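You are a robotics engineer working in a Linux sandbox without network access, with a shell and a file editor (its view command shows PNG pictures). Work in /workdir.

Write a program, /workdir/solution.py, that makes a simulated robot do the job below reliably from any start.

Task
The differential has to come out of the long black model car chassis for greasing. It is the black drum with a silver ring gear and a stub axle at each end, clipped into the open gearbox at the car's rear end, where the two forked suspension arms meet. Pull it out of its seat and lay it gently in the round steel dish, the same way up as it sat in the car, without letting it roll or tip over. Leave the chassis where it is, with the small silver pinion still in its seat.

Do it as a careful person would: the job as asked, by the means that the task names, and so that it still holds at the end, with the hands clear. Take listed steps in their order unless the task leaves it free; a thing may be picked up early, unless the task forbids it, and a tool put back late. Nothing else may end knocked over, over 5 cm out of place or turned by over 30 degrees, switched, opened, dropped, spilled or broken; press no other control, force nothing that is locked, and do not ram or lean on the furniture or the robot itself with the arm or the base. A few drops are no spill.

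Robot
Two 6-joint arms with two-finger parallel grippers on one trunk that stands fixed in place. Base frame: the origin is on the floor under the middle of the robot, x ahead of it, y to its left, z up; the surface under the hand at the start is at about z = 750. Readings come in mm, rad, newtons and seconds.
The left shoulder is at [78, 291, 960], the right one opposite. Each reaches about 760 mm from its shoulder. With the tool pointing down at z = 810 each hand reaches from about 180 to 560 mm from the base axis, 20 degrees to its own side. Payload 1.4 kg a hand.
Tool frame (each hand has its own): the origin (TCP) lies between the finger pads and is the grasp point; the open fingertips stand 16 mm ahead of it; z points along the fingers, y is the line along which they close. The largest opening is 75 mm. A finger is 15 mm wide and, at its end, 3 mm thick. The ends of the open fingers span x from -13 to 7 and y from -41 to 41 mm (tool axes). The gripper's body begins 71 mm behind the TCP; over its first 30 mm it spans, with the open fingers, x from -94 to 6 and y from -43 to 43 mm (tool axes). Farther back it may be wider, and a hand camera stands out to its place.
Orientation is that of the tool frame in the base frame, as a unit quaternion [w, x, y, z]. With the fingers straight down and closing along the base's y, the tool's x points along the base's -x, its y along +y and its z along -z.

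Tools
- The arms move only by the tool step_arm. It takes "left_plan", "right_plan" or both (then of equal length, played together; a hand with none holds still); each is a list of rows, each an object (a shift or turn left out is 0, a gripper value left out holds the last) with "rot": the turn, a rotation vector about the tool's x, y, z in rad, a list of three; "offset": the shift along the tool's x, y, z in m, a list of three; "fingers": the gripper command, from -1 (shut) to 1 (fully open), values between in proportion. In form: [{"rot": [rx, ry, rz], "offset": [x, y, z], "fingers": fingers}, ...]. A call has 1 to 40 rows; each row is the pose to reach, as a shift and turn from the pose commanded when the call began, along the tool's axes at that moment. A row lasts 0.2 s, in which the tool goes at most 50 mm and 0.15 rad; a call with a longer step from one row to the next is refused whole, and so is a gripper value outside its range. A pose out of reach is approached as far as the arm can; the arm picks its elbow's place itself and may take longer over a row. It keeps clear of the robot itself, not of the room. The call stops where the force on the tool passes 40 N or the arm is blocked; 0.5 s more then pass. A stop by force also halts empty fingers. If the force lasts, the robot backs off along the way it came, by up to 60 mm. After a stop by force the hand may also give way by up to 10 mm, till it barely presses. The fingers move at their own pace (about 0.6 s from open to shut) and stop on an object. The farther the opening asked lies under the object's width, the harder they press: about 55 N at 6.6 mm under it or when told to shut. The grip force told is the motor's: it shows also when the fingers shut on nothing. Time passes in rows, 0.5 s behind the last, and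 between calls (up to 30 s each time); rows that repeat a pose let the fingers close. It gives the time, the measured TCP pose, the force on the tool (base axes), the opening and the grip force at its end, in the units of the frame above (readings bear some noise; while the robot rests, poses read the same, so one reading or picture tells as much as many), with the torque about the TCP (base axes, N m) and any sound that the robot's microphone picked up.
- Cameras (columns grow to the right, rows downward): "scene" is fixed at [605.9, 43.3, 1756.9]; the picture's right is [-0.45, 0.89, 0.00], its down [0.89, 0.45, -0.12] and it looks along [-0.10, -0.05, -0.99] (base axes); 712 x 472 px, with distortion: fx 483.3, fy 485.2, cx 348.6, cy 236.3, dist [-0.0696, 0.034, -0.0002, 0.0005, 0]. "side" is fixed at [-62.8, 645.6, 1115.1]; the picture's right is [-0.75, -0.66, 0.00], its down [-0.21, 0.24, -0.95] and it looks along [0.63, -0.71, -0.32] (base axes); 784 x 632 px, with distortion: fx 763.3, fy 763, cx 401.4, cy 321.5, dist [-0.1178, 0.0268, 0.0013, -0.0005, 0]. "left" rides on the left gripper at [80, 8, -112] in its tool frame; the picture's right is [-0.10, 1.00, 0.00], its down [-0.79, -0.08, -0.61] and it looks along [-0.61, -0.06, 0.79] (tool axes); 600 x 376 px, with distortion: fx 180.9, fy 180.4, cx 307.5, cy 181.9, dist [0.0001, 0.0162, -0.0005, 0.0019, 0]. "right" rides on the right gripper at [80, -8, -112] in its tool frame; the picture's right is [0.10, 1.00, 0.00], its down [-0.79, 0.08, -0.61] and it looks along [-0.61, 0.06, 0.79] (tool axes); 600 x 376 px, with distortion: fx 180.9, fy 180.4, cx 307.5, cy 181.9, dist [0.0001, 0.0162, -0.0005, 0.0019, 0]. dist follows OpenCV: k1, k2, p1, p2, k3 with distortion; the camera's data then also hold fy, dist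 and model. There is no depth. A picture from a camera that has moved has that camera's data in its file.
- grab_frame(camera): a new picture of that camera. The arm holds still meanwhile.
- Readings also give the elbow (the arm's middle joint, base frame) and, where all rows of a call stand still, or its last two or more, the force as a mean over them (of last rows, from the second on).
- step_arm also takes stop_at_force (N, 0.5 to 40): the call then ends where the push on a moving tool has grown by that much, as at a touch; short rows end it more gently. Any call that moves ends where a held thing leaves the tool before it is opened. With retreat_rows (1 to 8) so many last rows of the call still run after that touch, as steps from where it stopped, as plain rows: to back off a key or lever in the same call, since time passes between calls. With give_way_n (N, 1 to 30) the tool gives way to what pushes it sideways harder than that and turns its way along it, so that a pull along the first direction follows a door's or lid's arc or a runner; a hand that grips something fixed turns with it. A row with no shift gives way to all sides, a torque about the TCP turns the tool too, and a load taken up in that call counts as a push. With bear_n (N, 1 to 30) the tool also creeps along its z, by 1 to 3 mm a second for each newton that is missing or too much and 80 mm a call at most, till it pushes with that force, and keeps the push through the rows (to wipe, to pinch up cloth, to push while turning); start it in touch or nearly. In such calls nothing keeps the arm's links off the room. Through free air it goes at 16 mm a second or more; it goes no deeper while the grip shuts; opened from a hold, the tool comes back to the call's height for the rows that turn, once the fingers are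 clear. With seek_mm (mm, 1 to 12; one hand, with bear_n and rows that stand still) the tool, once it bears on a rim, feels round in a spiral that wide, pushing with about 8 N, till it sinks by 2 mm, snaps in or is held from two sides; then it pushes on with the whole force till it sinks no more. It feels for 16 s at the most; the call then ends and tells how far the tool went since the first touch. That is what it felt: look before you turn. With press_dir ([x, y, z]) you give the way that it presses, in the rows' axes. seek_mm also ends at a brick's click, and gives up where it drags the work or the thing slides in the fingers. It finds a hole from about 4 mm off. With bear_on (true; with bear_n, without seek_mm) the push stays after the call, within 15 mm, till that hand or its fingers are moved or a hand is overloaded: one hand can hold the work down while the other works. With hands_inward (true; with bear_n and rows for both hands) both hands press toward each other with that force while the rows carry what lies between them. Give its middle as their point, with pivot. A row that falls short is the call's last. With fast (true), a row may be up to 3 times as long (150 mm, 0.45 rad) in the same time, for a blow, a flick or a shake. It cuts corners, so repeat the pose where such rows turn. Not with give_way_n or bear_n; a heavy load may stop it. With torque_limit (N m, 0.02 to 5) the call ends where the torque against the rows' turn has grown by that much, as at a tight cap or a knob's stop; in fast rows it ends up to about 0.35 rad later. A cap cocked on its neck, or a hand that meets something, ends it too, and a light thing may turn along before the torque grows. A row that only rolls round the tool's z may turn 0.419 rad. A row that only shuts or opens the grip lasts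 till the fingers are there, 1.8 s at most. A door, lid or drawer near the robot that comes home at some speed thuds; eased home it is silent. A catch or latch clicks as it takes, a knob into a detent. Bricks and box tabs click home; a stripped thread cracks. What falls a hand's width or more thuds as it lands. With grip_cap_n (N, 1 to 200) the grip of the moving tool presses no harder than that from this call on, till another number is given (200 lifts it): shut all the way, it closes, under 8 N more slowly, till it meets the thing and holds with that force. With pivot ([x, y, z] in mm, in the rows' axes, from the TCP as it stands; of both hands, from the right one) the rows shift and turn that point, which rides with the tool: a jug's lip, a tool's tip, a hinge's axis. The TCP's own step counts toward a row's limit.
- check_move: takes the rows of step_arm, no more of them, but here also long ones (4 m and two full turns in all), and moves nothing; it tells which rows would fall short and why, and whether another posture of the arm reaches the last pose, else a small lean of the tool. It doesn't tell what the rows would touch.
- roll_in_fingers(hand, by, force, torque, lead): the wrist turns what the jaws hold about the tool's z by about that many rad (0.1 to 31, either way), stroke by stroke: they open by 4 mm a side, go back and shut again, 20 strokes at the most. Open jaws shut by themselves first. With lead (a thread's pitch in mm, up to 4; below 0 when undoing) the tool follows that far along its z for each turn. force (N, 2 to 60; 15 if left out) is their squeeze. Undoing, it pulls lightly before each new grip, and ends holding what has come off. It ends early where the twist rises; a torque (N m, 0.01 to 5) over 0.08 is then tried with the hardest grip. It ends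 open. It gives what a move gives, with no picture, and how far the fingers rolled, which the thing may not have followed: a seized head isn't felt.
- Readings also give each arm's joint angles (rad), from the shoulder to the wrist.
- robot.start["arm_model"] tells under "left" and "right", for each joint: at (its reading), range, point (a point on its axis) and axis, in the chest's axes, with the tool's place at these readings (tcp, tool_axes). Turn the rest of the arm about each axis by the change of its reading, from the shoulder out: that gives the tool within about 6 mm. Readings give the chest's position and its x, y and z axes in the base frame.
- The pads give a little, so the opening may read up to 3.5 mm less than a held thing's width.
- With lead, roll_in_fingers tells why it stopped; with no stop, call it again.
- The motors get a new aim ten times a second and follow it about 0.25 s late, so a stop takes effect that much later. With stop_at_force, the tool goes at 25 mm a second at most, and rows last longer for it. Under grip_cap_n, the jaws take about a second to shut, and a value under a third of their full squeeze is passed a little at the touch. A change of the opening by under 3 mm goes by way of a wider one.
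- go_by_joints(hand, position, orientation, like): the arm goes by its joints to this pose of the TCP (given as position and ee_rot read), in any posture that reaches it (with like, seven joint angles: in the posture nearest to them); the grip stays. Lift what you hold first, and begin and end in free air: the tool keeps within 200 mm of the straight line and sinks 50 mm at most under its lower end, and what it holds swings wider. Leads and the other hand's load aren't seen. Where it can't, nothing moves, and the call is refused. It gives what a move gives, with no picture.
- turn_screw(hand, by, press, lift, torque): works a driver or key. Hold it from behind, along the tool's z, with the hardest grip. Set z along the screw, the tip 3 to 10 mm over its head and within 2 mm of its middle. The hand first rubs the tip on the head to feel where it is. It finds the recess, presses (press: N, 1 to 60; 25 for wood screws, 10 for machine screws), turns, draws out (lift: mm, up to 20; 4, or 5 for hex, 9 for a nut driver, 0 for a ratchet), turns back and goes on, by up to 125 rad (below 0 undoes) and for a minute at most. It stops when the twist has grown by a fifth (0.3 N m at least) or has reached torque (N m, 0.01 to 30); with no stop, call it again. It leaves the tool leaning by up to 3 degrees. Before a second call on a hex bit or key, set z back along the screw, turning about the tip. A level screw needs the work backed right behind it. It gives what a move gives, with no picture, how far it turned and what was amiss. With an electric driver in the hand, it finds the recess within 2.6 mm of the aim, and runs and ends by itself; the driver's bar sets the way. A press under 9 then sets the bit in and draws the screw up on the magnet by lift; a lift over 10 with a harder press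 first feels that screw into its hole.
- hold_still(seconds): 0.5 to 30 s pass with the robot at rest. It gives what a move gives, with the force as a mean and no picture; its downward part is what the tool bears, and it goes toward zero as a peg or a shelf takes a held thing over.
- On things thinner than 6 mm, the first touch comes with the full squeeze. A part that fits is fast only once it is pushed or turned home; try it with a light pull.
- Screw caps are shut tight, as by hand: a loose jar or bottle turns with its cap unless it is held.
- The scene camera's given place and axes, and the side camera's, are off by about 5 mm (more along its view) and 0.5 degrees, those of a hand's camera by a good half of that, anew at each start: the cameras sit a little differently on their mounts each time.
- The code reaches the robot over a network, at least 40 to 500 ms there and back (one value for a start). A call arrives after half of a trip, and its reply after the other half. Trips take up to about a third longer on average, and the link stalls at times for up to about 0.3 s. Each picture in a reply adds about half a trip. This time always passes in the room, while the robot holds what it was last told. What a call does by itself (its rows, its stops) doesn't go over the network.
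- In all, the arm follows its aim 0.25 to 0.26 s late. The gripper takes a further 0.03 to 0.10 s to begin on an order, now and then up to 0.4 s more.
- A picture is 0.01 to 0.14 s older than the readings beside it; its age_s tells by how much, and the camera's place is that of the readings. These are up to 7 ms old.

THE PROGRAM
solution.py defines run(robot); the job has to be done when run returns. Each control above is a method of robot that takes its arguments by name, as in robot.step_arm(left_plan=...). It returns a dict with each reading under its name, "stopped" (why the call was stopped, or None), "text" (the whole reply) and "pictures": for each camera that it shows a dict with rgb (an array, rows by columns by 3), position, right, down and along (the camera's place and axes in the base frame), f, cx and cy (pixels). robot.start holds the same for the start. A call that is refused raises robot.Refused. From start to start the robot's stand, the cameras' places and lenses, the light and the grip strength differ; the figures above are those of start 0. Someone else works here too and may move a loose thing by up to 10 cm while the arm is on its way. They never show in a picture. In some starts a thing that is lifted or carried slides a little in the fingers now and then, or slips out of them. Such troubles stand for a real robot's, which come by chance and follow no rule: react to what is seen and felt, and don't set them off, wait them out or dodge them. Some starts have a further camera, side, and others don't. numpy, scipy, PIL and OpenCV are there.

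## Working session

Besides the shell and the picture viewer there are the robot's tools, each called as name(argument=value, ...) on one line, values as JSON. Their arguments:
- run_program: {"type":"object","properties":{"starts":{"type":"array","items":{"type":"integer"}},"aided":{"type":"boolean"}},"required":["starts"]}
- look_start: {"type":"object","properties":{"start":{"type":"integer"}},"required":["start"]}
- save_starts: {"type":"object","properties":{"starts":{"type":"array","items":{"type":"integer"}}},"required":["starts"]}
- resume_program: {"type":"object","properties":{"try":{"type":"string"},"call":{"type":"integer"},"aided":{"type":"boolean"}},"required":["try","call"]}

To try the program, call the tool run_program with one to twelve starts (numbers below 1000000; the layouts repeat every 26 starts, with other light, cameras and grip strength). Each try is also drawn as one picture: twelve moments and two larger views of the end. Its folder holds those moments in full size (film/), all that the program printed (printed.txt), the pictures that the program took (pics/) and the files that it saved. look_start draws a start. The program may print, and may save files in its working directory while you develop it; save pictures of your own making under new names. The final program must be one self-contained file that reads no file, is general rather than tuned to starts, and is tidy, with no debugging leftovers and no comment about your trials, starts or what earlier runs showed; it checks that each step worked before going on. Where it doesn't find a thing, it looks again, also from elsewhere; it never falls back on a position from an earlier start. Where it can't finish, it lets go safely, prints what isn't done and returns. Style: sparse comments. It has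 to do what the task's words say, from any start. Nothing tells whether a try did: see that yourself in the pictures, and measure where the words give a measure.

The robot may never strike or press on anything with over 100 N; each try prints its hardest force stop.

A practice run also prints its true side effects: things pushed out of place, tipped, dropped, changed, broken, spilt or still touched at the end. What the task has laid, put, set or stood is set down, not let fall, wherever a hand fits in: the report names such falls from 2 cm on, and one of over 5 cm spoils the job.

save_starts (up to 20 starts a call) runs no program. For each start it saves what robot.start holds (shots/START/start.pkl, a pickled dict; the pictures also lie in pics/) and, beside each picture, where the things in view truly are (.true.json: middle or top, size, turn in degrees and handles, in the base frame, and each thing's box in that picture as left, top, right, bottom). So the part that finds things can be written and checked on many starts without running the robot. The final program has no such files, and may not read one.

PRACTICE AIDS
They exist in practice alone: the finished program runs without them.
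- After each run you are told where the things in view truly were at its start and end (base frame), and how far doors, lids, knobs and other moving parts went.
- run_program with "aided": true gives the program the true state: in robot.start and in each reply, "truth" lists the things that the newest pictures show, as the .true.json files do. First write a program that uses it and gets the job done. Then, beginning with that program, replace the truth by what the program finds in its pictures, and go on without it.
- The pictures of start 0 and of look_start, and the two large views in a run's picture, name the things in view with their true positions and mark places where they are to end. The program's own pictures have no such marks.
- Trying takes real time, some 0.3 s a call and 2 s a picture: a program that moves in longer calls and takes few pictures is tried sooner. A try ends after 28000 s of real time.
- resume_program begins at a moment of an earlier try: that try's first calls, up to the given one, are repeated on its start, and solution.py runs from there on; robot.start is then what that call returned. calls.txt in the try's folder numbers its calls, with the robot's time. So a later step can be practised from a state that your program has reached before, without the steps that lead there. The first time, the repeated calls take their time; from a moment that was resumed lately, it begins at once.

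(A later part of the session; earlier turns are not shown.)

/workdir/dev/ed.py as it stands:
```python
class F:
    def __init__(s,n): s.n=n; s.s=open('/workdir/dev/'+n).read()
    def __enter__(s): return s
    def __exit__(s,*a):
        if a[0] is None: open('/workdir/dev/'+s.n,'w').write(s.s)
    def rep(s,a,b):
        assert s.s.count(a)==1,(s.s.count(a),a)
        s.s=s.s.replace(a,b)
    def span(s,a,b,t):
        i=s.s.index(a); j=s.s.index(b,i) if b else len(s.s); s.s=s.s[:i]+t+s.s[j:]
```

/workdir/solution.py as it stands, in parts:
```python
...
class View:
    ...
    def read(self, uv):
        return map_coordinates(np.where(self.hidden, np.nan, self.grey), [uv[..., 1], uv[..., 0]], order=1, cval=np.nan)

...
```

```bash
cd /workdir/dev; cat p1_vision.py; cat p2_arm.py
```

```text
def pose(rot=None, at=(0, 0, 0)):
    T = np.eye(4)
    T[:3, 3] = at
    if rot is not None:
        T[:3, :3] = rot
    return T


def shift(x, y, z):
    return pose(at=(x, y, z))


def turn(axis, degrees):
    return pose(Rotation.from_euler(axis, degrees, degrees=True).as_matrix())


def apply(T, points):
    return np.asarray(points, float) @ T[:3, :3].T + T[:3, 3]


def twist(x):
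    return pose(Rotation.from_rotvec(x[:3]).as_matrix(), x[3:6])


def untwist(T):
    return np.r_[Rotation.from_matrix(T[:3, :3]).as_rotvec(), T[:3, 3]]


def apart(A, B):
    return norm(A[:3, 3] - B[:3, 3])


def unit(v):
    return v / (norm(v, axis=-1, keepdims=True) + 1e-9)


def wrap(degrees, period=360):
    return (degrees + period / 2) % period - period / 2


def level(axle, at):
    """The frame with its y along an axle and its x level."""
    x = unit(np.cross(axle, (0, 0, 1)))
    return pose(np.c_[x, axle, np.cross(x, axle)], at)


def unrolled(T):
    return level(T[:3, 1], T[:3, 3])


def roll_of(T):
    x, _, z = unrolled(T)[:3, :3].T @ T[:3, 2]
    return np.degrees(np.arctan2(x, z))


def yaw_of(T):
    return np.degrees(np.arctan2(-T[0, 1], T[1, 1]))


def rise_of(T):
    return np.degrees(np.arcsin(T[2, 1]))


class View:
    """A picture with its camera's pose T."""

    def __init__(self, picture):
        self.lens = picture
        axes = np.array([picture['right'], picture['down'], picture['along']], float).T
        self.T = pose(Rotation.from_matrix(axes).as_matrix(), picture['position'])
        self.grey = cv2.GaussianBlur(picture['rgb'].astype(np.float32).mean(2), (0, 0), 0.6)
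        self.white = np.percentile(self.grey, 70)
        self.hidden = np.zeros(self.grey.shape, bool)

    def hide(self, points):
        """Ignores the part of the picture that the hull of these points (camera frame) covers."""
        mask = np.zeros(self.grey.shape, np.uint8)
        cv2.fillConvexPoly(mask, cv2.convexHull(np.round(self.pixels(points)).astype(np.int32)), 1)
        self.hidden |= cv2.dilate(mask, np.ones((5, 5))) > 0

    def pixels(self, points):
        c = self.lens
        depth = np.maximum(points[..., 2], 1)
        x, y = np.clip(points[..., 0] / depth, -2, 2), np.clip(points[..., 1] / depth, -2, 2)
        k1, k2, p1, p2, k3 = c['dist']
        r = x * x + y * y
        gain = 1 + k1 * r + k2 * r ** 2 + k3 * r ** 3
        return np.stack([c['f'] * (x * gain + 2 * p1 * x * y + p2 * (r + 2 * x * x)) + c['cx'],
                         c['fy'] * (y * gain + p1 * (r + 2 * y * y) + 2 * p2 * x * y) + c['cy']], -1)

    def read(self, uv):
        return map_coordinates(np.where(self.hidden, np.nan, self.grey), [uv[..., 1], uv[..., 0]], order=1, cval=np.nan)

    def plan(self, frame, xs, ys):
        """The picture laid onto the xy plane of a frame; NaN where it shows nothing."""
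        X, Y = np.meshgrid(xs, ys)
        return self.read(self.pixels(apply(inv(self.T) @ frame, np.dstack([X, Y, 0 * X])))) / self.white


def edge_points(segments, spacing=2.5):
    """Rows of point, direction and rod radius along segments (start, end, rod radius)."""
    rows = []
    for s in np.asarray(segments, float):
        length = norm(s[3:6] - s[:3])
        trim = min(1.5, length / 3)
        way = (s[3:6] - s[:3]) / length
        for d in np.linspace(trim, length - trim, max(2, int((length - 2 * trim) / spacing) + 1)):
            rows.append(np.r_[s[:3] + d * way, way, s[6]])
    return np.array(rows)


CAR = edge_points(CAR_EDGES)
OBSTACLES = np.vstack([CAR, edge_points(RIDGES)])[:, :3]


def outline(view, T, model):
    """Pixels and outward normals of a model's edges; T is the model in the camera."""
    points, ways = apply(T, model[:, :3]), model[:, 3:6] @ T[:3, :3].T
    along = unit(view.pixels(points + ways) - view.pixels(points))
    return view.pixels(points + unit(np.cross(ways, points)) * model[:, 6:]), along[:, ::-1] * [1, -1]


def profiles(view, uv, normals, reach):
    steps = np.arange(-reach - 2, reach + 2.01, 0.5)
    values = view.read(uv[:, None] + normals[:, None] * steps[None, :, None])
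    return steps[4:-4], np.nan_to_num(values), ~np.isnan(values).any(1)


def dark_edges(view, uv, normals, reach, contrast=0.55):
    """The steps from a dark thing to the bright table that lie nearest to an outline."""
    steps, values, ok = profiles(view, uv, normals, reach)
    inside, outside = values[:, :-8], values[:, 8:]
    valid = (inside < contrast * outside) & (outside > 0.3 * view.white)
    score = valid * (values[:, 5:-3] - values[:, 3:-5]) * np.exp(-0.5 * (steps / reach) ** 2)
    best, rows = score.argmax(1), np.arange(len(uv))
    ok &= (score[rows, best] > 0.05 * view.white) & (best > 0) & (best < len(steps) - 1)
    rise = np.maximum(np.diff(values[rows[:, None], best[:, None] + np.arange(9)]), 0) ** 2
    fine = rise @ (np.arange(8) - 3.5) / 2 / (rise.sum(1) + 1e-9)
    return uv + normals * (steps[best] + fine)[:, None], ok


def finger_edges(view, uv, normals, reach):
    return dark_edges(view, uv, normals, reach, 0.8)


def fit(view, guess, model, find, reaches, spread):
    """Robust fit of a model's pose in the camera; also gives which edge points agree."""
    x = np.zeros(7)  # turn, shift and the picture's edge bias
    prior = np.diag(1 / np.r_[spread, 0.3] ** 2)
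    for reach in reaches:
        uv, normals = outline(view, guess @ twist(x), model)
        found, ok = find(view, uv, normals, reach)

        def misfit(x):
            return ((outline(view, guess @ twist(x), model)[0] - found) * normals).sum(1) + x[6]

        r = misfit(x)
        J = np.stack([(misfit(x + e) - r) / e.sum() for e in np.diag([1e-4] * 3 + [1e-2] * 4)], 1)
        dx = np.zeros(7)
        for scale in (0.6, 0.3, 0.2, 0.2):
            w = 2 * ok / (1 + ((r + J @ dx) / (scale * reach)) ** 2) ** 2
            dx = -np.linalg.solve(J.T @ (J * w[:, None]) + prior, J.T @ (w * r) + prior @ x)
        x = x + dx
    return guess @ twist(x), ok & (np.abs(misfit(x)) < 0.8)


def best_fit(view, guesses, *how):
    return max((fit(view, guess, *how) for guess in guesses), key=lambda f: f[1].sum())


def around(T, distance):
    return [T] + [T @ shift(*d) for d in distance * np.vstack([np.eye(3), -np.eye(3)])]


def snap(view, guess, model, span=30):
    """The likeliest poses of a dark model, from a search over turns, distances and picture shifts."""
    level = np.log(np.clip(view.grey / view.white, 0.15, 0.7))
    slopes = np.gradient(cv2.GaussianBlur(level, (0, 0), 2))
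    gy, gx = [np.pad(g * ~view.hidden, 4 * span)[::2, ::2].copy() for g in slopes]
    size, found = 2 * span + 1, []
    for angles in product(range(-8, 9, 4), range(-8, 9, 4), range(-9, 10, 3)):
        for scale in 1.07 ** np.arange(-3, 4):
            T = guess @ twist(np.r_[np.radians(angles), 0, 0, 0])
            T[:3, 3] *= scale
            uv, normals = outline(view, T, model)
            cells = np.round(uv / 2).astype(int) + span
            keep = np.unique(cells[:, 0] // 2 * 4096 + cells[:, 1] // 2, return_index=True)[1]
            keep = keep[((cells[keep] >= 0) & (cells[keep] <= np.subtract(gx.shape[::-1], size))).all(1)]
            score = np.zeros((size, size), np.float32)
            for (u, v), (nu, nv) in zip(cells[keep].tolist(), normals[keep].tolist()):
                score += nu * gx[v:v + size, u:u + size] + nv * gy[v:v + size, u:u + size]
            _, top, _, at = cv2.minMaxLoc(score / np.sqrt(len(keep) + 1))
            found.append((top, shift(*(2 * np.subtract(at, span) * T[2, 3] / view.lens['f']), 0) @ T))
    return [T for _, T in sorted(found, key=lambda f: -f[0])[:16]]


def fit_chassis(view, guess):
    """The seat's frame from high above, or None; the guess may be some centimetres off."""
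    T = inv(view.T) @ guess
    for _ in range(2):
        T, agree = best_fit(view, [T] + snap(view, T, CAR), CAR, dark_edges, (7, 5, 3, 2), [0.1] * 3 + [30] * 3)
    note('car', 'any', 'wide', agree.sum(), fmt(inv(guess) @ view.T @ T), T=T)  # DBG
    return view.T @ T if agree.sum() > 165 and (view.T @ T)[2, 2] > np.cos(np.radians(12)) else None


def search_chassis(view):
    """The seat's frame from the chassis's silhouette anywhere on the table, or None."""
    cell, half = 4, 80
    xs, ys = np.arange(-50, 1250, cell), np.arange(-700, 700, cell)
    dark = np.clip((0.55 - view.plan(shift(0, 0, TABLE + 10), xs, ys)) / 0.3, 0, 1)
    dark = np.nan_to_num(dark, nan=0.5).astype(np.float32)
    best = (0.45, None)
    for yaw in range(-60, 61, 3):
        frame = turn('z', yaw) @ shift(-190, 0, 0)
        shape = np.zeros((2 * half + 1,) * 2, np.uint8)
        for corners, value in ((SILHOUETTE, 1), (WINDOW, 0)):
            corners = apply(frame, np.c_[corners, np.zeros(len(corners))])[:, :2] / cell + half
            cv2.fillPoly(shape, [np.round(corners).astype(np.int32)], value)
        inner = shape - cv2.erode(shape, np.ones((9, 9)))
        outer = cv2.dilate(shape, np.ones((9, 9))) - shape
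        kernel = (inner / inner.sum() - outer / outer.sum()).astype(np.float32)
        _, score, _, (i, j) = cv2.minMaxLoc(cv2.filter2D(dark, -1, kernel))
        if score > best[0]:
            best = score, shift(xs[i], ys[j], SEAT_HEIGHT) @ frame
    SCORE['car'] = best[0]  # DBG
    return best[1]


def gleams(view, seat, place):
    """Whether something silver shows at this place of the black chassis."""
    return (view.plan(seat @ shift(*place, 0), np.arange(-6, 7), np.arange(-6, 7)) > 0.3).any()


def search_dish(view, frame, span, heights=(0,)):
    """The rough frame of the dish's rim, within span of a level frame's origin, or None."""
    cell, margin = 2, 30
    xs = np.arange(-span - margin * cell, span + margin * cell, cell)
    spots = np.add.outer(1j * np.arange(-margin, margin + 1), np.arange(-margin, margin + 1)) * cell

    def circles(radius, height):
        plan = view.plan(frame @ shift(0, 0, height), xs, xs)
        gy, gx = np.nan_to_num(np.gradient(cv2.GaussianBlur(np.log(np.maximum(plan, 0.25)), (0, 0), 0.7), cell))
        # Edge directions as doubled angles, so that either sign of contrast counts.
        field = (gx + 1j * gy) ** 2 / (gx ** 2 + gy ** 2 + 0.01 ** 2)
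        ring = np.exp(-0.5 * ((np.abs(spots) - radius) / 1.3) ** 2)
        ring = ring / ring.sum() * np.exp(2j * np.angle(spots))
        return cv2.filter2D(field.real, -1, ring.real) + cv2.filter2D(field.imag, -1, ring.imag)

    scores = np.array([0.6 * circles(RIM_RADIUS, h) + 0.4 * circles(FLOOR_RADIUS, h - DISH_DEPTH) for h in heights])
    scores = scores[:, margin:-margin, margin:-margin]
    k, j, i = np.unravel_index(scores.argmax(), scores.shape)
    SCORE['dish'] = scores.max()  # DBG
    return frame @ shift(xs[i + margin], xs[j + margin], heights[k]) if scores.max() > 0.33 else None


def dish_outline(eye):
    """Edge points of the rim, and of the foot as far as it shows from this place."""
    a = np.radians(np.arange(0, 360, 3))
    rim, foot = [np.c_[r * np.cos(a), r * np.sin(a), z + 0 * a, np.sin(a), -np.cos(a), 0 * a, 0 * a]
                 for r, z in ((RIM_RADIUS, 0), (FOOT_RADIUS, -FOOT_DEPTH))]
    crossing = foot[:, :2] + (eye[:2] - foot[:, :2]) * FOOT_DEPTH / (eye[2] + FOOT_DEPTH)
    return np.vstack([rim, foot[norm(crossing, axis=1) > RIM_RADIUS + 1]])


def crispness(view, uv, normals, reach):
    """How clearly a sharp step of either sign lies at each half pixel along the normals."""
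    across = uv[:, None] + normals[:, None] * np.arange(-reach, reach + 0.1, 0.5)[None, :, None]
    along = (normals[:, ::-1] * [1, -1])[:, None]
    values = np.mean([view.read(across + d * along) for d in (-2, -0.7, 0.7, 2)], 0)
    slope = np.nan_to_num(np.gradient(np.log(np.maximum(values / view.white, 0.12)), 0.5, axis=1))
    return slope ** 2 / (slope ** 2 + 4 * gaussian_filter1d(np.abs(slope), 6) ** 2 + 0.008 ** 2)


def fit_dish(view, guess, reach=30):
    """The rim's frame near a guess, and the share of its visible outline that lies on sharp edges."""
    near, spread = inv(view.T) @ guess, np.array([0.025, 0.025, 0, 6, 6, 6])
    model = dish_outline(inv(near)[:3, 3])
    random = np.random.default_rng(0)
    swarm, x = random.normal(size=(20000, 6)), np.zeros(6)
    for jitter, blur in ((0.25, 3), (0.12, 2), (0.06, 1), (0.03, 0.5), (0, 0.5)):
        uv, normals = outline(view, near @ twist(x * spread), model)
        moves = [((outline(view, near @ twist((x + e / 10) * spread), model)[0] - uv) * normals).sum(1) * 10
                 for e in np.eye(6)]
        table = gaussian_filter1d(crispness(view, uv, normals, reach), blur)
        cells = np.clip(np.round(2 * ((swarm - x) @ moves + reach)).astype(int), 0, 4 * reach)
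        score = table[np.arange(len(uv)), cells].sum(1) / 120
        order = np.argsort(0.002 * (swarm ** 2).sum(1) - score)
        x = swarm[order[0]]
        swarm = np.repeat(swarm[order[:200]], 40, 0) + jitter * random.normal(size=(8000, 6))
    return guess @ twist(x * spread), score[order[0]] * 120 / max(np.isfinite(view.read(uv)).sum(), 80)


def search_clearing(view):
    """A frame on the bare table, in easy reach of the left hand and clear of everything, or None."""
    xs, ys = np.arange(230, 620, 2), np.arange(-50, 500, 2)
    plan = np.maximum(view.plan(shift(0, 0, TABLE), xs, ys), 0.01)
    slope = np.hypot(*np.gradient(cv2.GaussianBlur(np.log(plan), (0, 0), 1)))
    room = 2 * cv2.distanceTransform(np.pad((slope < 0.03) & (plan > 0.4), 1).astype(np.uint8), cv2.DIST_L2, 5)[1:-1, 1:-1]
    score = np.minimum(room, 70) - 0.15 * np.hypot(3 * (xs - 375), ys[:, None] - 300)
    j, i = np.unravel_index(score.argmax(), score.shape)
    SCORE['room'] = room[j, i]  # DBG
    return shift(xs[i], ys[j], LYING_HEIGHT) if room[j, i] > 45 else None


def search_changes(before, view, frame, span=220):
    """Points near a level frame's origin at which two pictures of one camera differ most."""
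    xs = np.arange(-span, span, 2)
    old, new = [np.log(np.maximum(v.plan(frame, xs, xs), 0.12)) for v in (before, view)]
    change = np.maximum(new - cv2.dilate(old, np.ones((3, 3))), cv2.erode(old, np.ones((3, 3))) - new)
    heat = cv2.GaussianBlur(np.clip(np.nan_to_num(change) - 0.3, 0, 1), (0, 0), 7)
    heat *= np.exp(-np.add.outer(xs ** 2, xs ** 2) / span ** 2)
    rows, columns = np.nonzero((heat == cv2.dilate(heat, np.ones((25, 25)))) & (heat > 0.01))
    SCORE['heat'] = np.sort(heat[rows, columns])[::-1].round(3).tolist()  # DBG
    order = np.argsort(-heat[rows, columns])[:3]
    return [apply(frame, (xs[i], xs[j], 0)) for j, i in zip(rows[order], columns[order])]


def differential_marks(slant, distance=170, count=160):
    """The differential's edges, seen with its gear end slanting toward the eye.

    Each row holds a place (along, across), the way to the brighter side, the length that it
    stands for, and the shades on the darker and the brighter side.
    """
    picture, zoom = np.full((400, 800), GROUND, np.uint8), 10
    a = np.linspace(0, 2 * np.pi, 48)
    for *ends, radius, shade in sorted(PARTS, key=lambda part: -abs(sum(part[:2]) / 2 - distance * np.sin(slant))):
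        rings = np.vstack([np.c_[radius * np.cos(a), y + 0 * a, radius * np.sin(a)] for y in ends])
        x, y, z = apply(turn('x', np.degrees(slant)), rings).T
        corners = np.c_[y, x] * zoom / (1 - z[:, None] / distance) + (400, 200)
        cv2.fillConvexPoly(picture, cv2.convexHull(np.round(corners).astype(np.int32)), shade)
    smooth = cv2.GaussianBlur(100 * picture, (0, 0), 3)
    v, u = np.nonzero(cv2.Canny(smooth, 30, 60, L2gradient=True))
    chosen = np.argsort(np.arctan2(v - 200, u - 400))[np.linspace(0, len(u) - 1, count).astype(int)]
    length, v, u = len(u) / count / zoom, v[chosen], u[chosen]
    ways = unit(np.stack(np.gradient(smooth.astype(float))[::-1], -1)[v, u])
    shades = [picture[v + np.int32(s * ways[:, 1]), u + np.int32(s * ways[:, 0])] for s in (-5, 5)]
    return np.c_[(u - 400) / zoom, (v - 200) / zoom, ways, np.full(count, length), shades[0], shades[1]]


ROLLS = np.arange(-180, 180)
MARKS = np.array([differential_marks(s) for s in np.radians(np.arange(-60, 61, 2))])


def likeness(view, middles, axles, reach):
    """How well the picture shows a differential at each of these places."""
    middles, axles = apply(inv(view.T), middles), axles @ view.T[:3, :3]
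    rays = unit(middles)
    across = unit(np.cross(axles, rays))
    axes = np.stack([np.cross(rays, across), across], 1)
    slants = np.degrees(np.arcsin(np.clip(-(axles * rays).sum(1), -1, 1)))
    marks = MARKS[np.clip(np.round(slants / 2).astype(int) + 30, 0, 60)]
    low, high = [view.read(view.pixels(middles[:, None] + (marks[..., :2] + s * marks[..., 2:4]) @ axes)) / view.white
                 for s in (-reach, reach)]
    dark, silver = marks[..., 5] == DARK, marks[..., 6] == SILVER
    step = np.tanh(2.5 * (high - low) / (high + low + 0.05))
    step = np.where(dark, np.where(silver, 2 * (step - 0.5), step - 0.15), np.maximum(step, 0) - 0.15)
    step -= dark * np.clip(low / 0.3 - 1, 0, 1) + silver * np.clip(2 - high / 0.15, 0, 1)
    return np.nansum(marks[..., 4] * step, 1) / 150


def fit_differential(views, guess, spread):
    """The unrolled frame of a differential near a guess, and its likeness; spread is in x, y, z, yaw and rise."""
    start, spread = np.r_[guess[:3, 3], yaw_of(guess), rise_of(guess)], np.array(spread)
    random = np.random.default_rng(0)
    swarm = random.normal(size=(int(2000 + 10 * spread[0] * spread[3]), 5)) * spread
    for reach, jitter in ((2.5, 2), (2.2, 1.4), (1.8, 1), (1.5, 0.7), (1.2, 0.4), (1.2, 0.25), (1.2, 0)):
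        swarm[:, 2] = np.clip(swarm[:, 2], -2.5 * spread[2], 2.5 * spread[2])
        middles, (yaw, rise) = swarm[:, :3] + start[:3], np.radians(swarm[:, 3:] + start[3:]).T
        axles = np.c_[-np.sin(yaw) * np.cos(rise), np.cos(yaw) * np.cos(rise), np.sin(rise)]
        score = np.mean([likeness(view, middles, axles, reach) for view in views], 0)
        order = np.argsort(0.004 * ((swarm / spread) ** 2).sum(1) - score)
        swarm = np.repeat(swarm[order[:150]], 20, 0) + random.normal(size=(3000, 5)) * jitter * (1, 1, 1, 2.5, 2.5)
    return level(unit(axles[order[:20]].mean(0)), middles[order[:20]].mean(0)), score[order[0]]


def slot_light(view, frame):
    """The camera's angle round the axle, and how much of the table shows through the stub's slot."""
    near = inv(view.T) @ frame
    across = unit(np.cross(near[:3, 1], near[:3, 3]))
    slot, stub, table = [view.read(view.pixels(np.array([near[:3, 3] + y * near[:3, 1] + x * across for y, x in places])))
                         for places in ([(26.5, 0), (27.5, 0), (28.5, 0)], [(20.5, 0), (21.5, 0)], [(28, -7), (28, 7), (33, 0)])]
    x, _, z = inv(near)[:3, 3]
    return np.degrees(np.arctan2(x, z)), (slot.mean() - stub.mean()) / np.maximum(np.median(table) - stub.mean(), 5)


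def weigh_rolls(odds, sights):
    """The odds of each error in the reckoned roll, given how the slot showed from these angles."""
    angles, lights = np.transpose(sights)
    expected = np.clip(1 - np.abs(wrap(angles - ROLLS[:, None] - SLOT_ANGLE, 180)) / 15, 0, 0.8)
    misfit = np.nansum((np.clip(lights, 0, 1) - expected) ** 2, 1)
    odds = (odds / odds.max() + 1e-3) * np.exp((misfit.min() - misfit) / 0.05)
    return gaussian_filter1d(odds, 15, mode='wrap')


DOWN = turn('y', 180)


class Trouble(Exception):
    """A step didn't work."""


class Arm:
    """One arm. Poses are in the frame of its own readings, which is a little off the room's."""

    def __init__(self, robot, side):
        self.robot, self.side = robot, side
        self.model = robot.start['arm_model'][side]
        self.take(robot.start)
        self.aim, self.widths = self.pose, (0, 0)
        self.told_mount = self.mount = inv(self.pose) @ View(robot.start['pictures'][side]).T

    def take(self, reading):
        w, x, y, z = reading[self.side + '_ee_rot']
        self.pose = pose(Rotation.from_quat([x, y, z, w]).as_matrix(), reading[self.side + '_position'])
        self.gap, self.force = reading[self.side + '_finger_gap'], reading[self.side + '_ft_force']
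        self.joints = np.array(reading[self.side + '_joint angles'])

    def plan(self, poses, gap=None):
        rows = []
        for T in poses:
            x = untwist(inv(self.aim) @ T)
            rows.append({'rot': x[:3].tolist(), 'offset': (x[3:] / 1000).tolist()})
            if gap is not None:
                rows[-1]['fingers'] = float(min(2 * gap / OPEN - 1, 1))
        return {self.side + '_plan': rows}

    def reaches(self, *poses, spare=25):
        """Whether the arm takes these poses with length and turn to spare; its readings fail near full stretch."""
        farther = [shift(*spare * unit(T[:2, 3] - self.model['point'][0][:2]), 0) @ T @ turn('z', angle)
                   for T, angle in zip(poses, (6, -6))]
        return 'short' not in self.robot.check_move(**self.plan(list(poses) + farther))['text']

    def play(self, poses, gap=None):
        reply = self.robot.step_arm(**self.plan(poses, gap))
        self.take(reply)
        self.aim = self.pose if reply['stopped'] or 'out of reach' in reply['text'] else poses[-1]
        if reply['stopped']:
            raise Trouble(f"the {self.side} arm {reply['stopped'].split(';')[0]}")

    def move(self, target, step=30, gap=None, via=()):
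        poses = [self.aim]
        for goal, pace in [*via, (target, step)]:
            start, x = poses[-1], untwist(inv(poses[-1]) @ goal)
            count = int(max(norm(x[3:]) / pace, norm(x[:3]) / 0.12)) + 1
            poses += [start @ twist(x * (i + 1) / count) for i in range(count)]
        poses = poses[1:] + [target]
        for first in range(0, len(poses), 40):
            self.play(poses[first:first + 40], gap)

    def steer(self, target, step=15):
        """Moves the aim by what the measured pose lacks, which makes up for the soft joints."""
        self.move(pose(target[:3, :3] @ self.pose[:3, :3].T @ self.aim[:3, :3],
                       self.aim[:3, 3] + target[:3, 3] - self.pose[:3, 3]), step)

    def rise(self, height, step=15):
        self.move(shift(0, 0, height) @ self.aim, step)

    def grip(self, gap):
        self.play([self.aim] * 5, gap)

    def clasp(self, widths):
        """Shuts the fingers on something whose width lies in this range."""
        self.widths = widths
        self.grip(0)
        if not self.holds():
            raise Trouble('the fingers have missed their hold')

    def holds(self):
        return self.widths[0] < self.gap < self.widths[1]

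    def touch_down(self, floor):
        """Lowers the hand until it stops following, as expected at this height, and eases off."""
        stalled, resting = 0, self.aim
        while stalled < (2 if self.pose[2, 3] < floor + 2.5 else 6):
            before = self.pose[2, 3]
            if before < floor - 25:
                raise Trouble('the hand feels no ground')
            self.rise(-2, 1)
            stalled = stalled + 1 if before - self.pose[2, 3] < 0.6 else 0
            resting = resting if stalled else self.aim
            note('lower', self.pose[2, 3] - floor, stalled)  # DBG
        self.move(resting, 2)

    def forward(self, joints):
        T, m = np.eye(4), self.model
        for axis, point, angle in zip(m['axis'], m['point'], joints - m['at']):
            rot = Rotation.from_rotvec(np.multiply(axis, angle)).as_matrix()
            T = T @ pose(rot, point - rot @ point)
        return T @ pose(np.transpose(m['tool_axes']), m['tcp'])

    def flex(self, force):
        """The change of aim that makes the resting fingertips exert this force and no other."""
        here, tip = self.forward(self.joints), (0, 0, FINGERTIP)
        levers = [(apply(self.forward(self.joints + e), tip) - apply(here, tip)) / 1e-4 for e in np.eye(7) * 1e-4]
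        return inv(here) @ self.forward(self.joints + np.dot(levers, force) / JOINT_STIFFNESS)

    def look(self):
        view = View(self.robot.grab_frame(camera=self.side)['pictures'][self.side])
        self.pose = view.T @ inv(self.told_mount)
        view.T = self.pose @ self.mount
        for corners in self.fingers() + [list(product((-94, 6), (-55, 55), (-62, -100)))]:
            view.hide(apply(inv(self.mount), corners))
        return view

    def fingers(self):
        outlines = [np.add(c, [0, sign * self.gap / 2, 0]) for c, sign in zip(FINGER_EDGES, (-1, 1))]
        return outlines if self.side == 'left' else [c[::-1] * [1, -1, 1] for c in outlines]

    def calibrate(self):
        """Finds how the camera sits on the hand, from the open fingers against the table."""
        model = np.vstack([edge_points(np.c_[c[:-1], c[1:], np.zeros(len(c) - 1)], 3) for c in self.fingers()])
        view = self.look()
        view.hidden[:] = False
        T = inv(self.told_mount)
        for distance in (5, 0):
            T, agree = best_fit(view, around(T, distance), model, finger_edges, (8, 5, 3, 2), [0.005] * 3 + [2.5] * 3)
        note('cal', self.side, agree.mean(), fmt(inv(self.told_mount) @ inv(T)))  # DBG
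        if agree.mean() < 0.7:
            return False
        self.mount = inv(T)
        return True

    def find_chassis(self, guess):
        seat = fit_chassis(self.look(), guess)
        if seat is None:
            raise Trouble(f'the {self.side} camera does not find the chassis')
        return seat

    def see_chassis(self, guess):
        """The seat's frame within a few millimetres of where it was last seen."""
        view = self.look()
        near = inv(view.T) @ guess
        T, agree = best_fit(view, around(near, 4), CAR, dark_edges, (5, 4, 3, 2), [0.012] * 3 + [4] * 3)
        note('car', self.side, 'near', agree.sum(), fmt(inv(view.T @ T) @ self.pose)[3:], fmt(inv(near) @ T), T=T, mount=self.mount)  # DBG
        if agree.sum() < (130 if self.side == 'left' else 80) or apart(T, near) > 10:
            raise Trouble(f'the {self.side} camera has lost the chassis')
        return view.T @ T

    def see_dish(self, view, guess):
        """The rim's frame, turned like the guess, wherever the dish stands in view."""
        guesses = [guess, search_dish(view, guess, 160, range(-24, 25, 6))]
        found, score = max((fit_dish(view, g) for g in guesses if g is not None), key=lambda f: f[1])
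        note('dish', SCORE['dish'], score, fmt(inv(found) @ self.pose)[3:], fmt(inv(guess) @ found), T=inv(view.T) @ found, mount=self.mount)  # DBG
        if score < 0.35:
            raise Trouble(f'the {self.side} camera has lost the dish')
        return pose(guess[:3, :3], found[:3, 3])
```

```bash
cd /workdir/dev; cat mk.py dbg.py; cat summ.py; cat n2.sh n.sh r.sh; cat /tmp/h.py
```

```text
import numpy as np,sys,re,textwrap
d='/workdir/dev/'
final='final' in sys.argv
def table(name,rows,per):
    items=['('+', '.join('%g'%(round(float(v),1)+0) for v in r)+')' for r in rows]
    return name+' = [\n'+''.join('    '+', '.join(items[i:i+per])+',\n' for i in range(0,len(items),per))+']\n'
V=np.load(d+'fingers.npy')
s=open(d+'p0_head.py').read()
s+='# Edges that stand out against the table: start, end, radius of the rod (or 0).\n'+table('CAR_EDGES',np.load(d+'S2.npy'),2)
s+="# The outlines of the left hand's fingers in the tool's frame, y from each finger's inner face.\nFINGER_EDGES = [\n"
for c in V: s+='    ['+', '.join('('+', '.join('%g'%(round(float(v),1)+0) for v in p)+')' for p in c)+'],\n'
s+=']\n\n\n'
for f in ('p1_vision.py','p2_arm.py','p3_job.py'): s+=open(d+f).read()
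for a in sys.argv[1:]:
    if '=' in a: s+='\n'+a+'\n'
if final: s=''.join(l for l in s.splitlines(True) if '# DBG' not in l)
else: s+=open(d+'dbg.py').read()
open('/workdir/solution.py','w').write(s)


import pickle, builtins, sys
LOG = []
_out = open('notes.txt', 'w')
DROPS = globals().get('DROPS', [])
def fmt(T): return np.round(untwist(T) * ([57.3] * 3 + [1] * 3), 1).tolist()
def true_diff(truth):
    g = [t for t in truth if t['name'] == 'crown gear']
    if not g: return None
    g = g[0]; y = -unit(np.array(g['axis'])); z = np.subtract(g['handles'][0], g['pivot']); z = unit(z - y * (z @ y))
    return pose(np.c_[np.cross(y, z), y, z], g['pivot'])
def note(*a, truth=0, **k):
    r = [e for e in LOG if e['kind'] in ('step_arm', 'hold_still')]
    t = [e for e in LOG if 'truth' in e.get('reply', {})]
    D = true_diff(t[-1]['reply']['truth']) if truth and t else None
    if truth == 2 and D is not None:
        c = [q for e in t for q in e['reply']['truth'] if q['name'] == 'pinion in its bearings'][-1]['centre']
        D = shift(26 - c[0], -1 - c[1], -782) @ D; k['true'] = D
    extra = '' if D is None else 'TRUE %s yaw %d rise %d roll %d' % (D[:3, 3].round().astype(int), yaw_of(D), np.degrees(np.arcsin(D[2, 1])), roll_of(D))
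    a = tuple(str(x) if isinstance(x, Exception) else x for x in a)
    print(r[-1]['reply']['clock'] if r else 0, *[round(float(x), 2) if isinstance(x, (float, np.floating)) else x for x in a], extra, file=_out, flush=True)
    LOG.append(dict(kind='note', a=a, **k))
class Spy:
    def __init__(s, r): s.r = r; s.start = r.start; s.Refused = r.Refused; s.gap = 75; s.drops = [DROPS[int(r.start['left_position'][0] * 10 + r.start['right_position'][0] * 10) % len(DROPS)]] if DROPS else []; LOG.append(dict(kind='start', reply=r.start))
    def __getattr__(s, n):
        def f(**k):
            drop = False
            if n == 'step_arm' and s.drops and 'left_plan' in k and abs(s.gap - 61) < 2:
                rows = k['left_plan']; w, x, y, z = s.q
                way = norm(Rotation.from_quat([x, y, z, w]).apply(rows[-1]['offset'])[:2]) * 1000
                if way > 18:
                    if s.drops[0] > way: s.drops[0] -= way
                    else:
                        drop = True; i = int(s.drops.pop(0) / way * (len(rows) - 1)); note('DROP at', i, 'of', len(rows))
                        k['left_plan'] = rows[:i] + [dict(x, fingers=0.85) for x in rows[i:i + 2]]
            r = getattr(s.r, n)(**k); LOG.append(dict(kind=n, args=k, reply=r))
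            if n == 'step_arm':
                if drop: r['stopped'] = 'forced drop'
                s.gap = r['left_finger_gap']; s.q = r['left_ee_rot']
                odd = [l for l in r['text'].split('\n') if 'heard' in l or 'short' in l or 'reach' in l]
                if odd or r['stopped']: note('!!', odd, r['stopped'])
            return r
        return f
_run = run
def run(robot):
    try: _run(Spy(robot))
    finally:
        for e in LOG:
            if e['kind'] == 'step_arm': e['reply'] = dict(e['reply'], pictures={})
        pickle.dump(LOG, open('log.pkl', 'wb'))
_fit = fit_differential
def fit_differential(views, guess, spread):
    T, score = _fit(views, guess, spread)
    note('diff', score, fmt(inv(unrolled(guess)) @ T), 'rise %d' % np.degrees(np.arcsin(T[2, 1])), T=inv(views[0].T) @ T, mount=None)
    return T, score
CYCLES = globals().get('CYCLES', 0)
_carry = Job.carry
def carry(self, place, lay):
    global CYCLES
    left = self.left
    if CYCLES and left.widths == ALONG_AXLE:
        CYCLES -= 1; self.troubles = 0
        rg = np.random.default_rng(int(left.pose[0, 3] * 100))
        seat = self.as_seen(self.chassis); d = rg.choice([0, 0, 4, 8, 12, 16, 22, 30, 40])
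        self.lift(seat[2, 3] + 38)
        for _ in range(2): left.steer(seat @ shift(-d, rg.normal() * 1.5, 35 if d else 26) @ unrolled(np.eye(4)) @ GRIP, 9)
        left.grip(left.gap + 7); left.grip(left.gap)
        note('DROP', d)
        raise Trouble('forced')
    return _carry(self, place, lay)
Job.carry = carry
from vis import *
import sys,os,re
def key(p): return [int(x) for x in re.findall(r'\d+',os.path.basename(p))]
for d in sorted(sum((glob.glob('/workdir/runs/%s*'%a) for a in sys.argv[1:]),[]),key=key):
    L=pickle.load(open(d+'/log.pkl','rb')); ts=[e['reply']['truth'] for e in L if 'truth' in e.get('reply',{})]
    def lastof(n):
        for t in ts[::-1]:
            if get(t,n): return get(t,n)[0]
    N=[e['a'] for e in L if e['kind']=='note']
    g=[a for a in N if a[0]=='GRIP']; df=[a for a in N if a[0]=='diff']
    o=os.path.basename(d)+' t=%d'%[e['reply']['clock'] for e in L if e['kind']=='step_arm'][-1]
    if g: o+=' grip %s'%g[0][2][3:]
    if ts:
        D,S,C=lastof('differential'),lastof('steel parts dish'),lastof('crown gear'); S0=get(ts[0],'steel parts dish')[0]
        o+=' diff-dish %s yaw %d tilt %d gear %.0f dishmoved %s'%(np.subtract(D['centre'],S['centre']).astype(int),D['yaw'],D['tilt'],C['now'],np.subtract(S['centre'],S0['centre']).astype(int)[:2])
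    print(o,[a[1] for a in N if a[0]=='yaw'],'low',[(a[1].round(1).item(),a[2]) for a in N if a[0]=='lower'][-1:],'last',df and (int(df[-1][1]),df[-1][2][2:5]),open(d+'/printed.txt').read().strip()[:90])
for r in "$@"; do echo "== $r"; grep "DROP\|TROUBLE\|PERCH\|GRIP\|fetch\|clasped\|ROLL\| end \| !! " /workdir/runs/$r/notes.txt | grep -v "TROUBLE forced\|joint 3 at its end" | sed 's/the commanded pose is now the measured one//; s,the left arm stopped in ,,; s,(left hand): the ,,' | cut -c1-130; done
for r in "$@"; do echo "== $r"; grep -v " car \| pull \| lower \| found \| dish 0" /workdir/runs/$r/notes.txt | sed -n '/DROP\|TROUBLE/,$p' | awk -v t=${T:-0.3} '!/ diff / || $3<t' | sed 's/the commanded pose is now the measured one//' | grep -v "plan grip\|sights\| !! \[\] forced\| !! \[\] stopped\| PICK " | sed "s,the left arm stopped in ,,; s,(left hand): the ,," | cut -c1-150; done
cd /workdir/dev; PYTHONPATH=/workdir/dev:$PYTHONPATH python3 "$@"
from vis import *
import sys
for r in sys.argv[1:]:
    L=pickle.load(open('/workdir/runs/%s/log.pkl'%r,'rb')); cur=None; print(r); prev=(0,0); ev=''
    for i,e in enumerate(L):
        t=e.get('reply',{}).get('truth')
        if t and get(t,'crown gear'):
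            D=true_diff(t); h=get(t,'crown gear')[0]['now']; cur=(roll_of(D),h,get(t,'differential')[0]['tilt'] if get(t,'differential') else None)
        if e['kind']=='note' and e['a'][0] in('PERCH','GRIP','yaw','clasped','DROP','TROUBLE','ROLL'):
            k=e['a'][0]
            if k in('DROP','TROUBLE'):
                ev+=' '+(k+str(e['a'][1]) if k=='DROP' else '' if 'forced' in e['a'][1] else 'slip' if 'left the tool' in e['a'][1] else 'trouble'); continue
            dc,dh=wrap(cur[0]-prev[0]),cur[1]-prev[1]
            if abs(dh)>8 or ev.strip(): print('   %-22s ->%-8s drum %+5d hinge %+5d bearings %+5d   (now drum %d hinge %d tilt %s)'%(ev,k,dc,dh,wrap(dc+dh),cur[0],cur[1],cur[2]))
            prev=cur; ev=''
```

```bash
cd /workdir/dev; python3 mk.py CYCLES=1; python3 -c "import ast;ast.parse(open('/workdir/solution.py').read())"; tail -3 /workdir/solution.py; for f in p0_head p1_vision p2_arm p3_job; do cp $f.py ${f%%_*}_e.py; done
```

```text
        raise Trouble('forced')
    return _carry(self, place, lay)
Job.carry = carry
```

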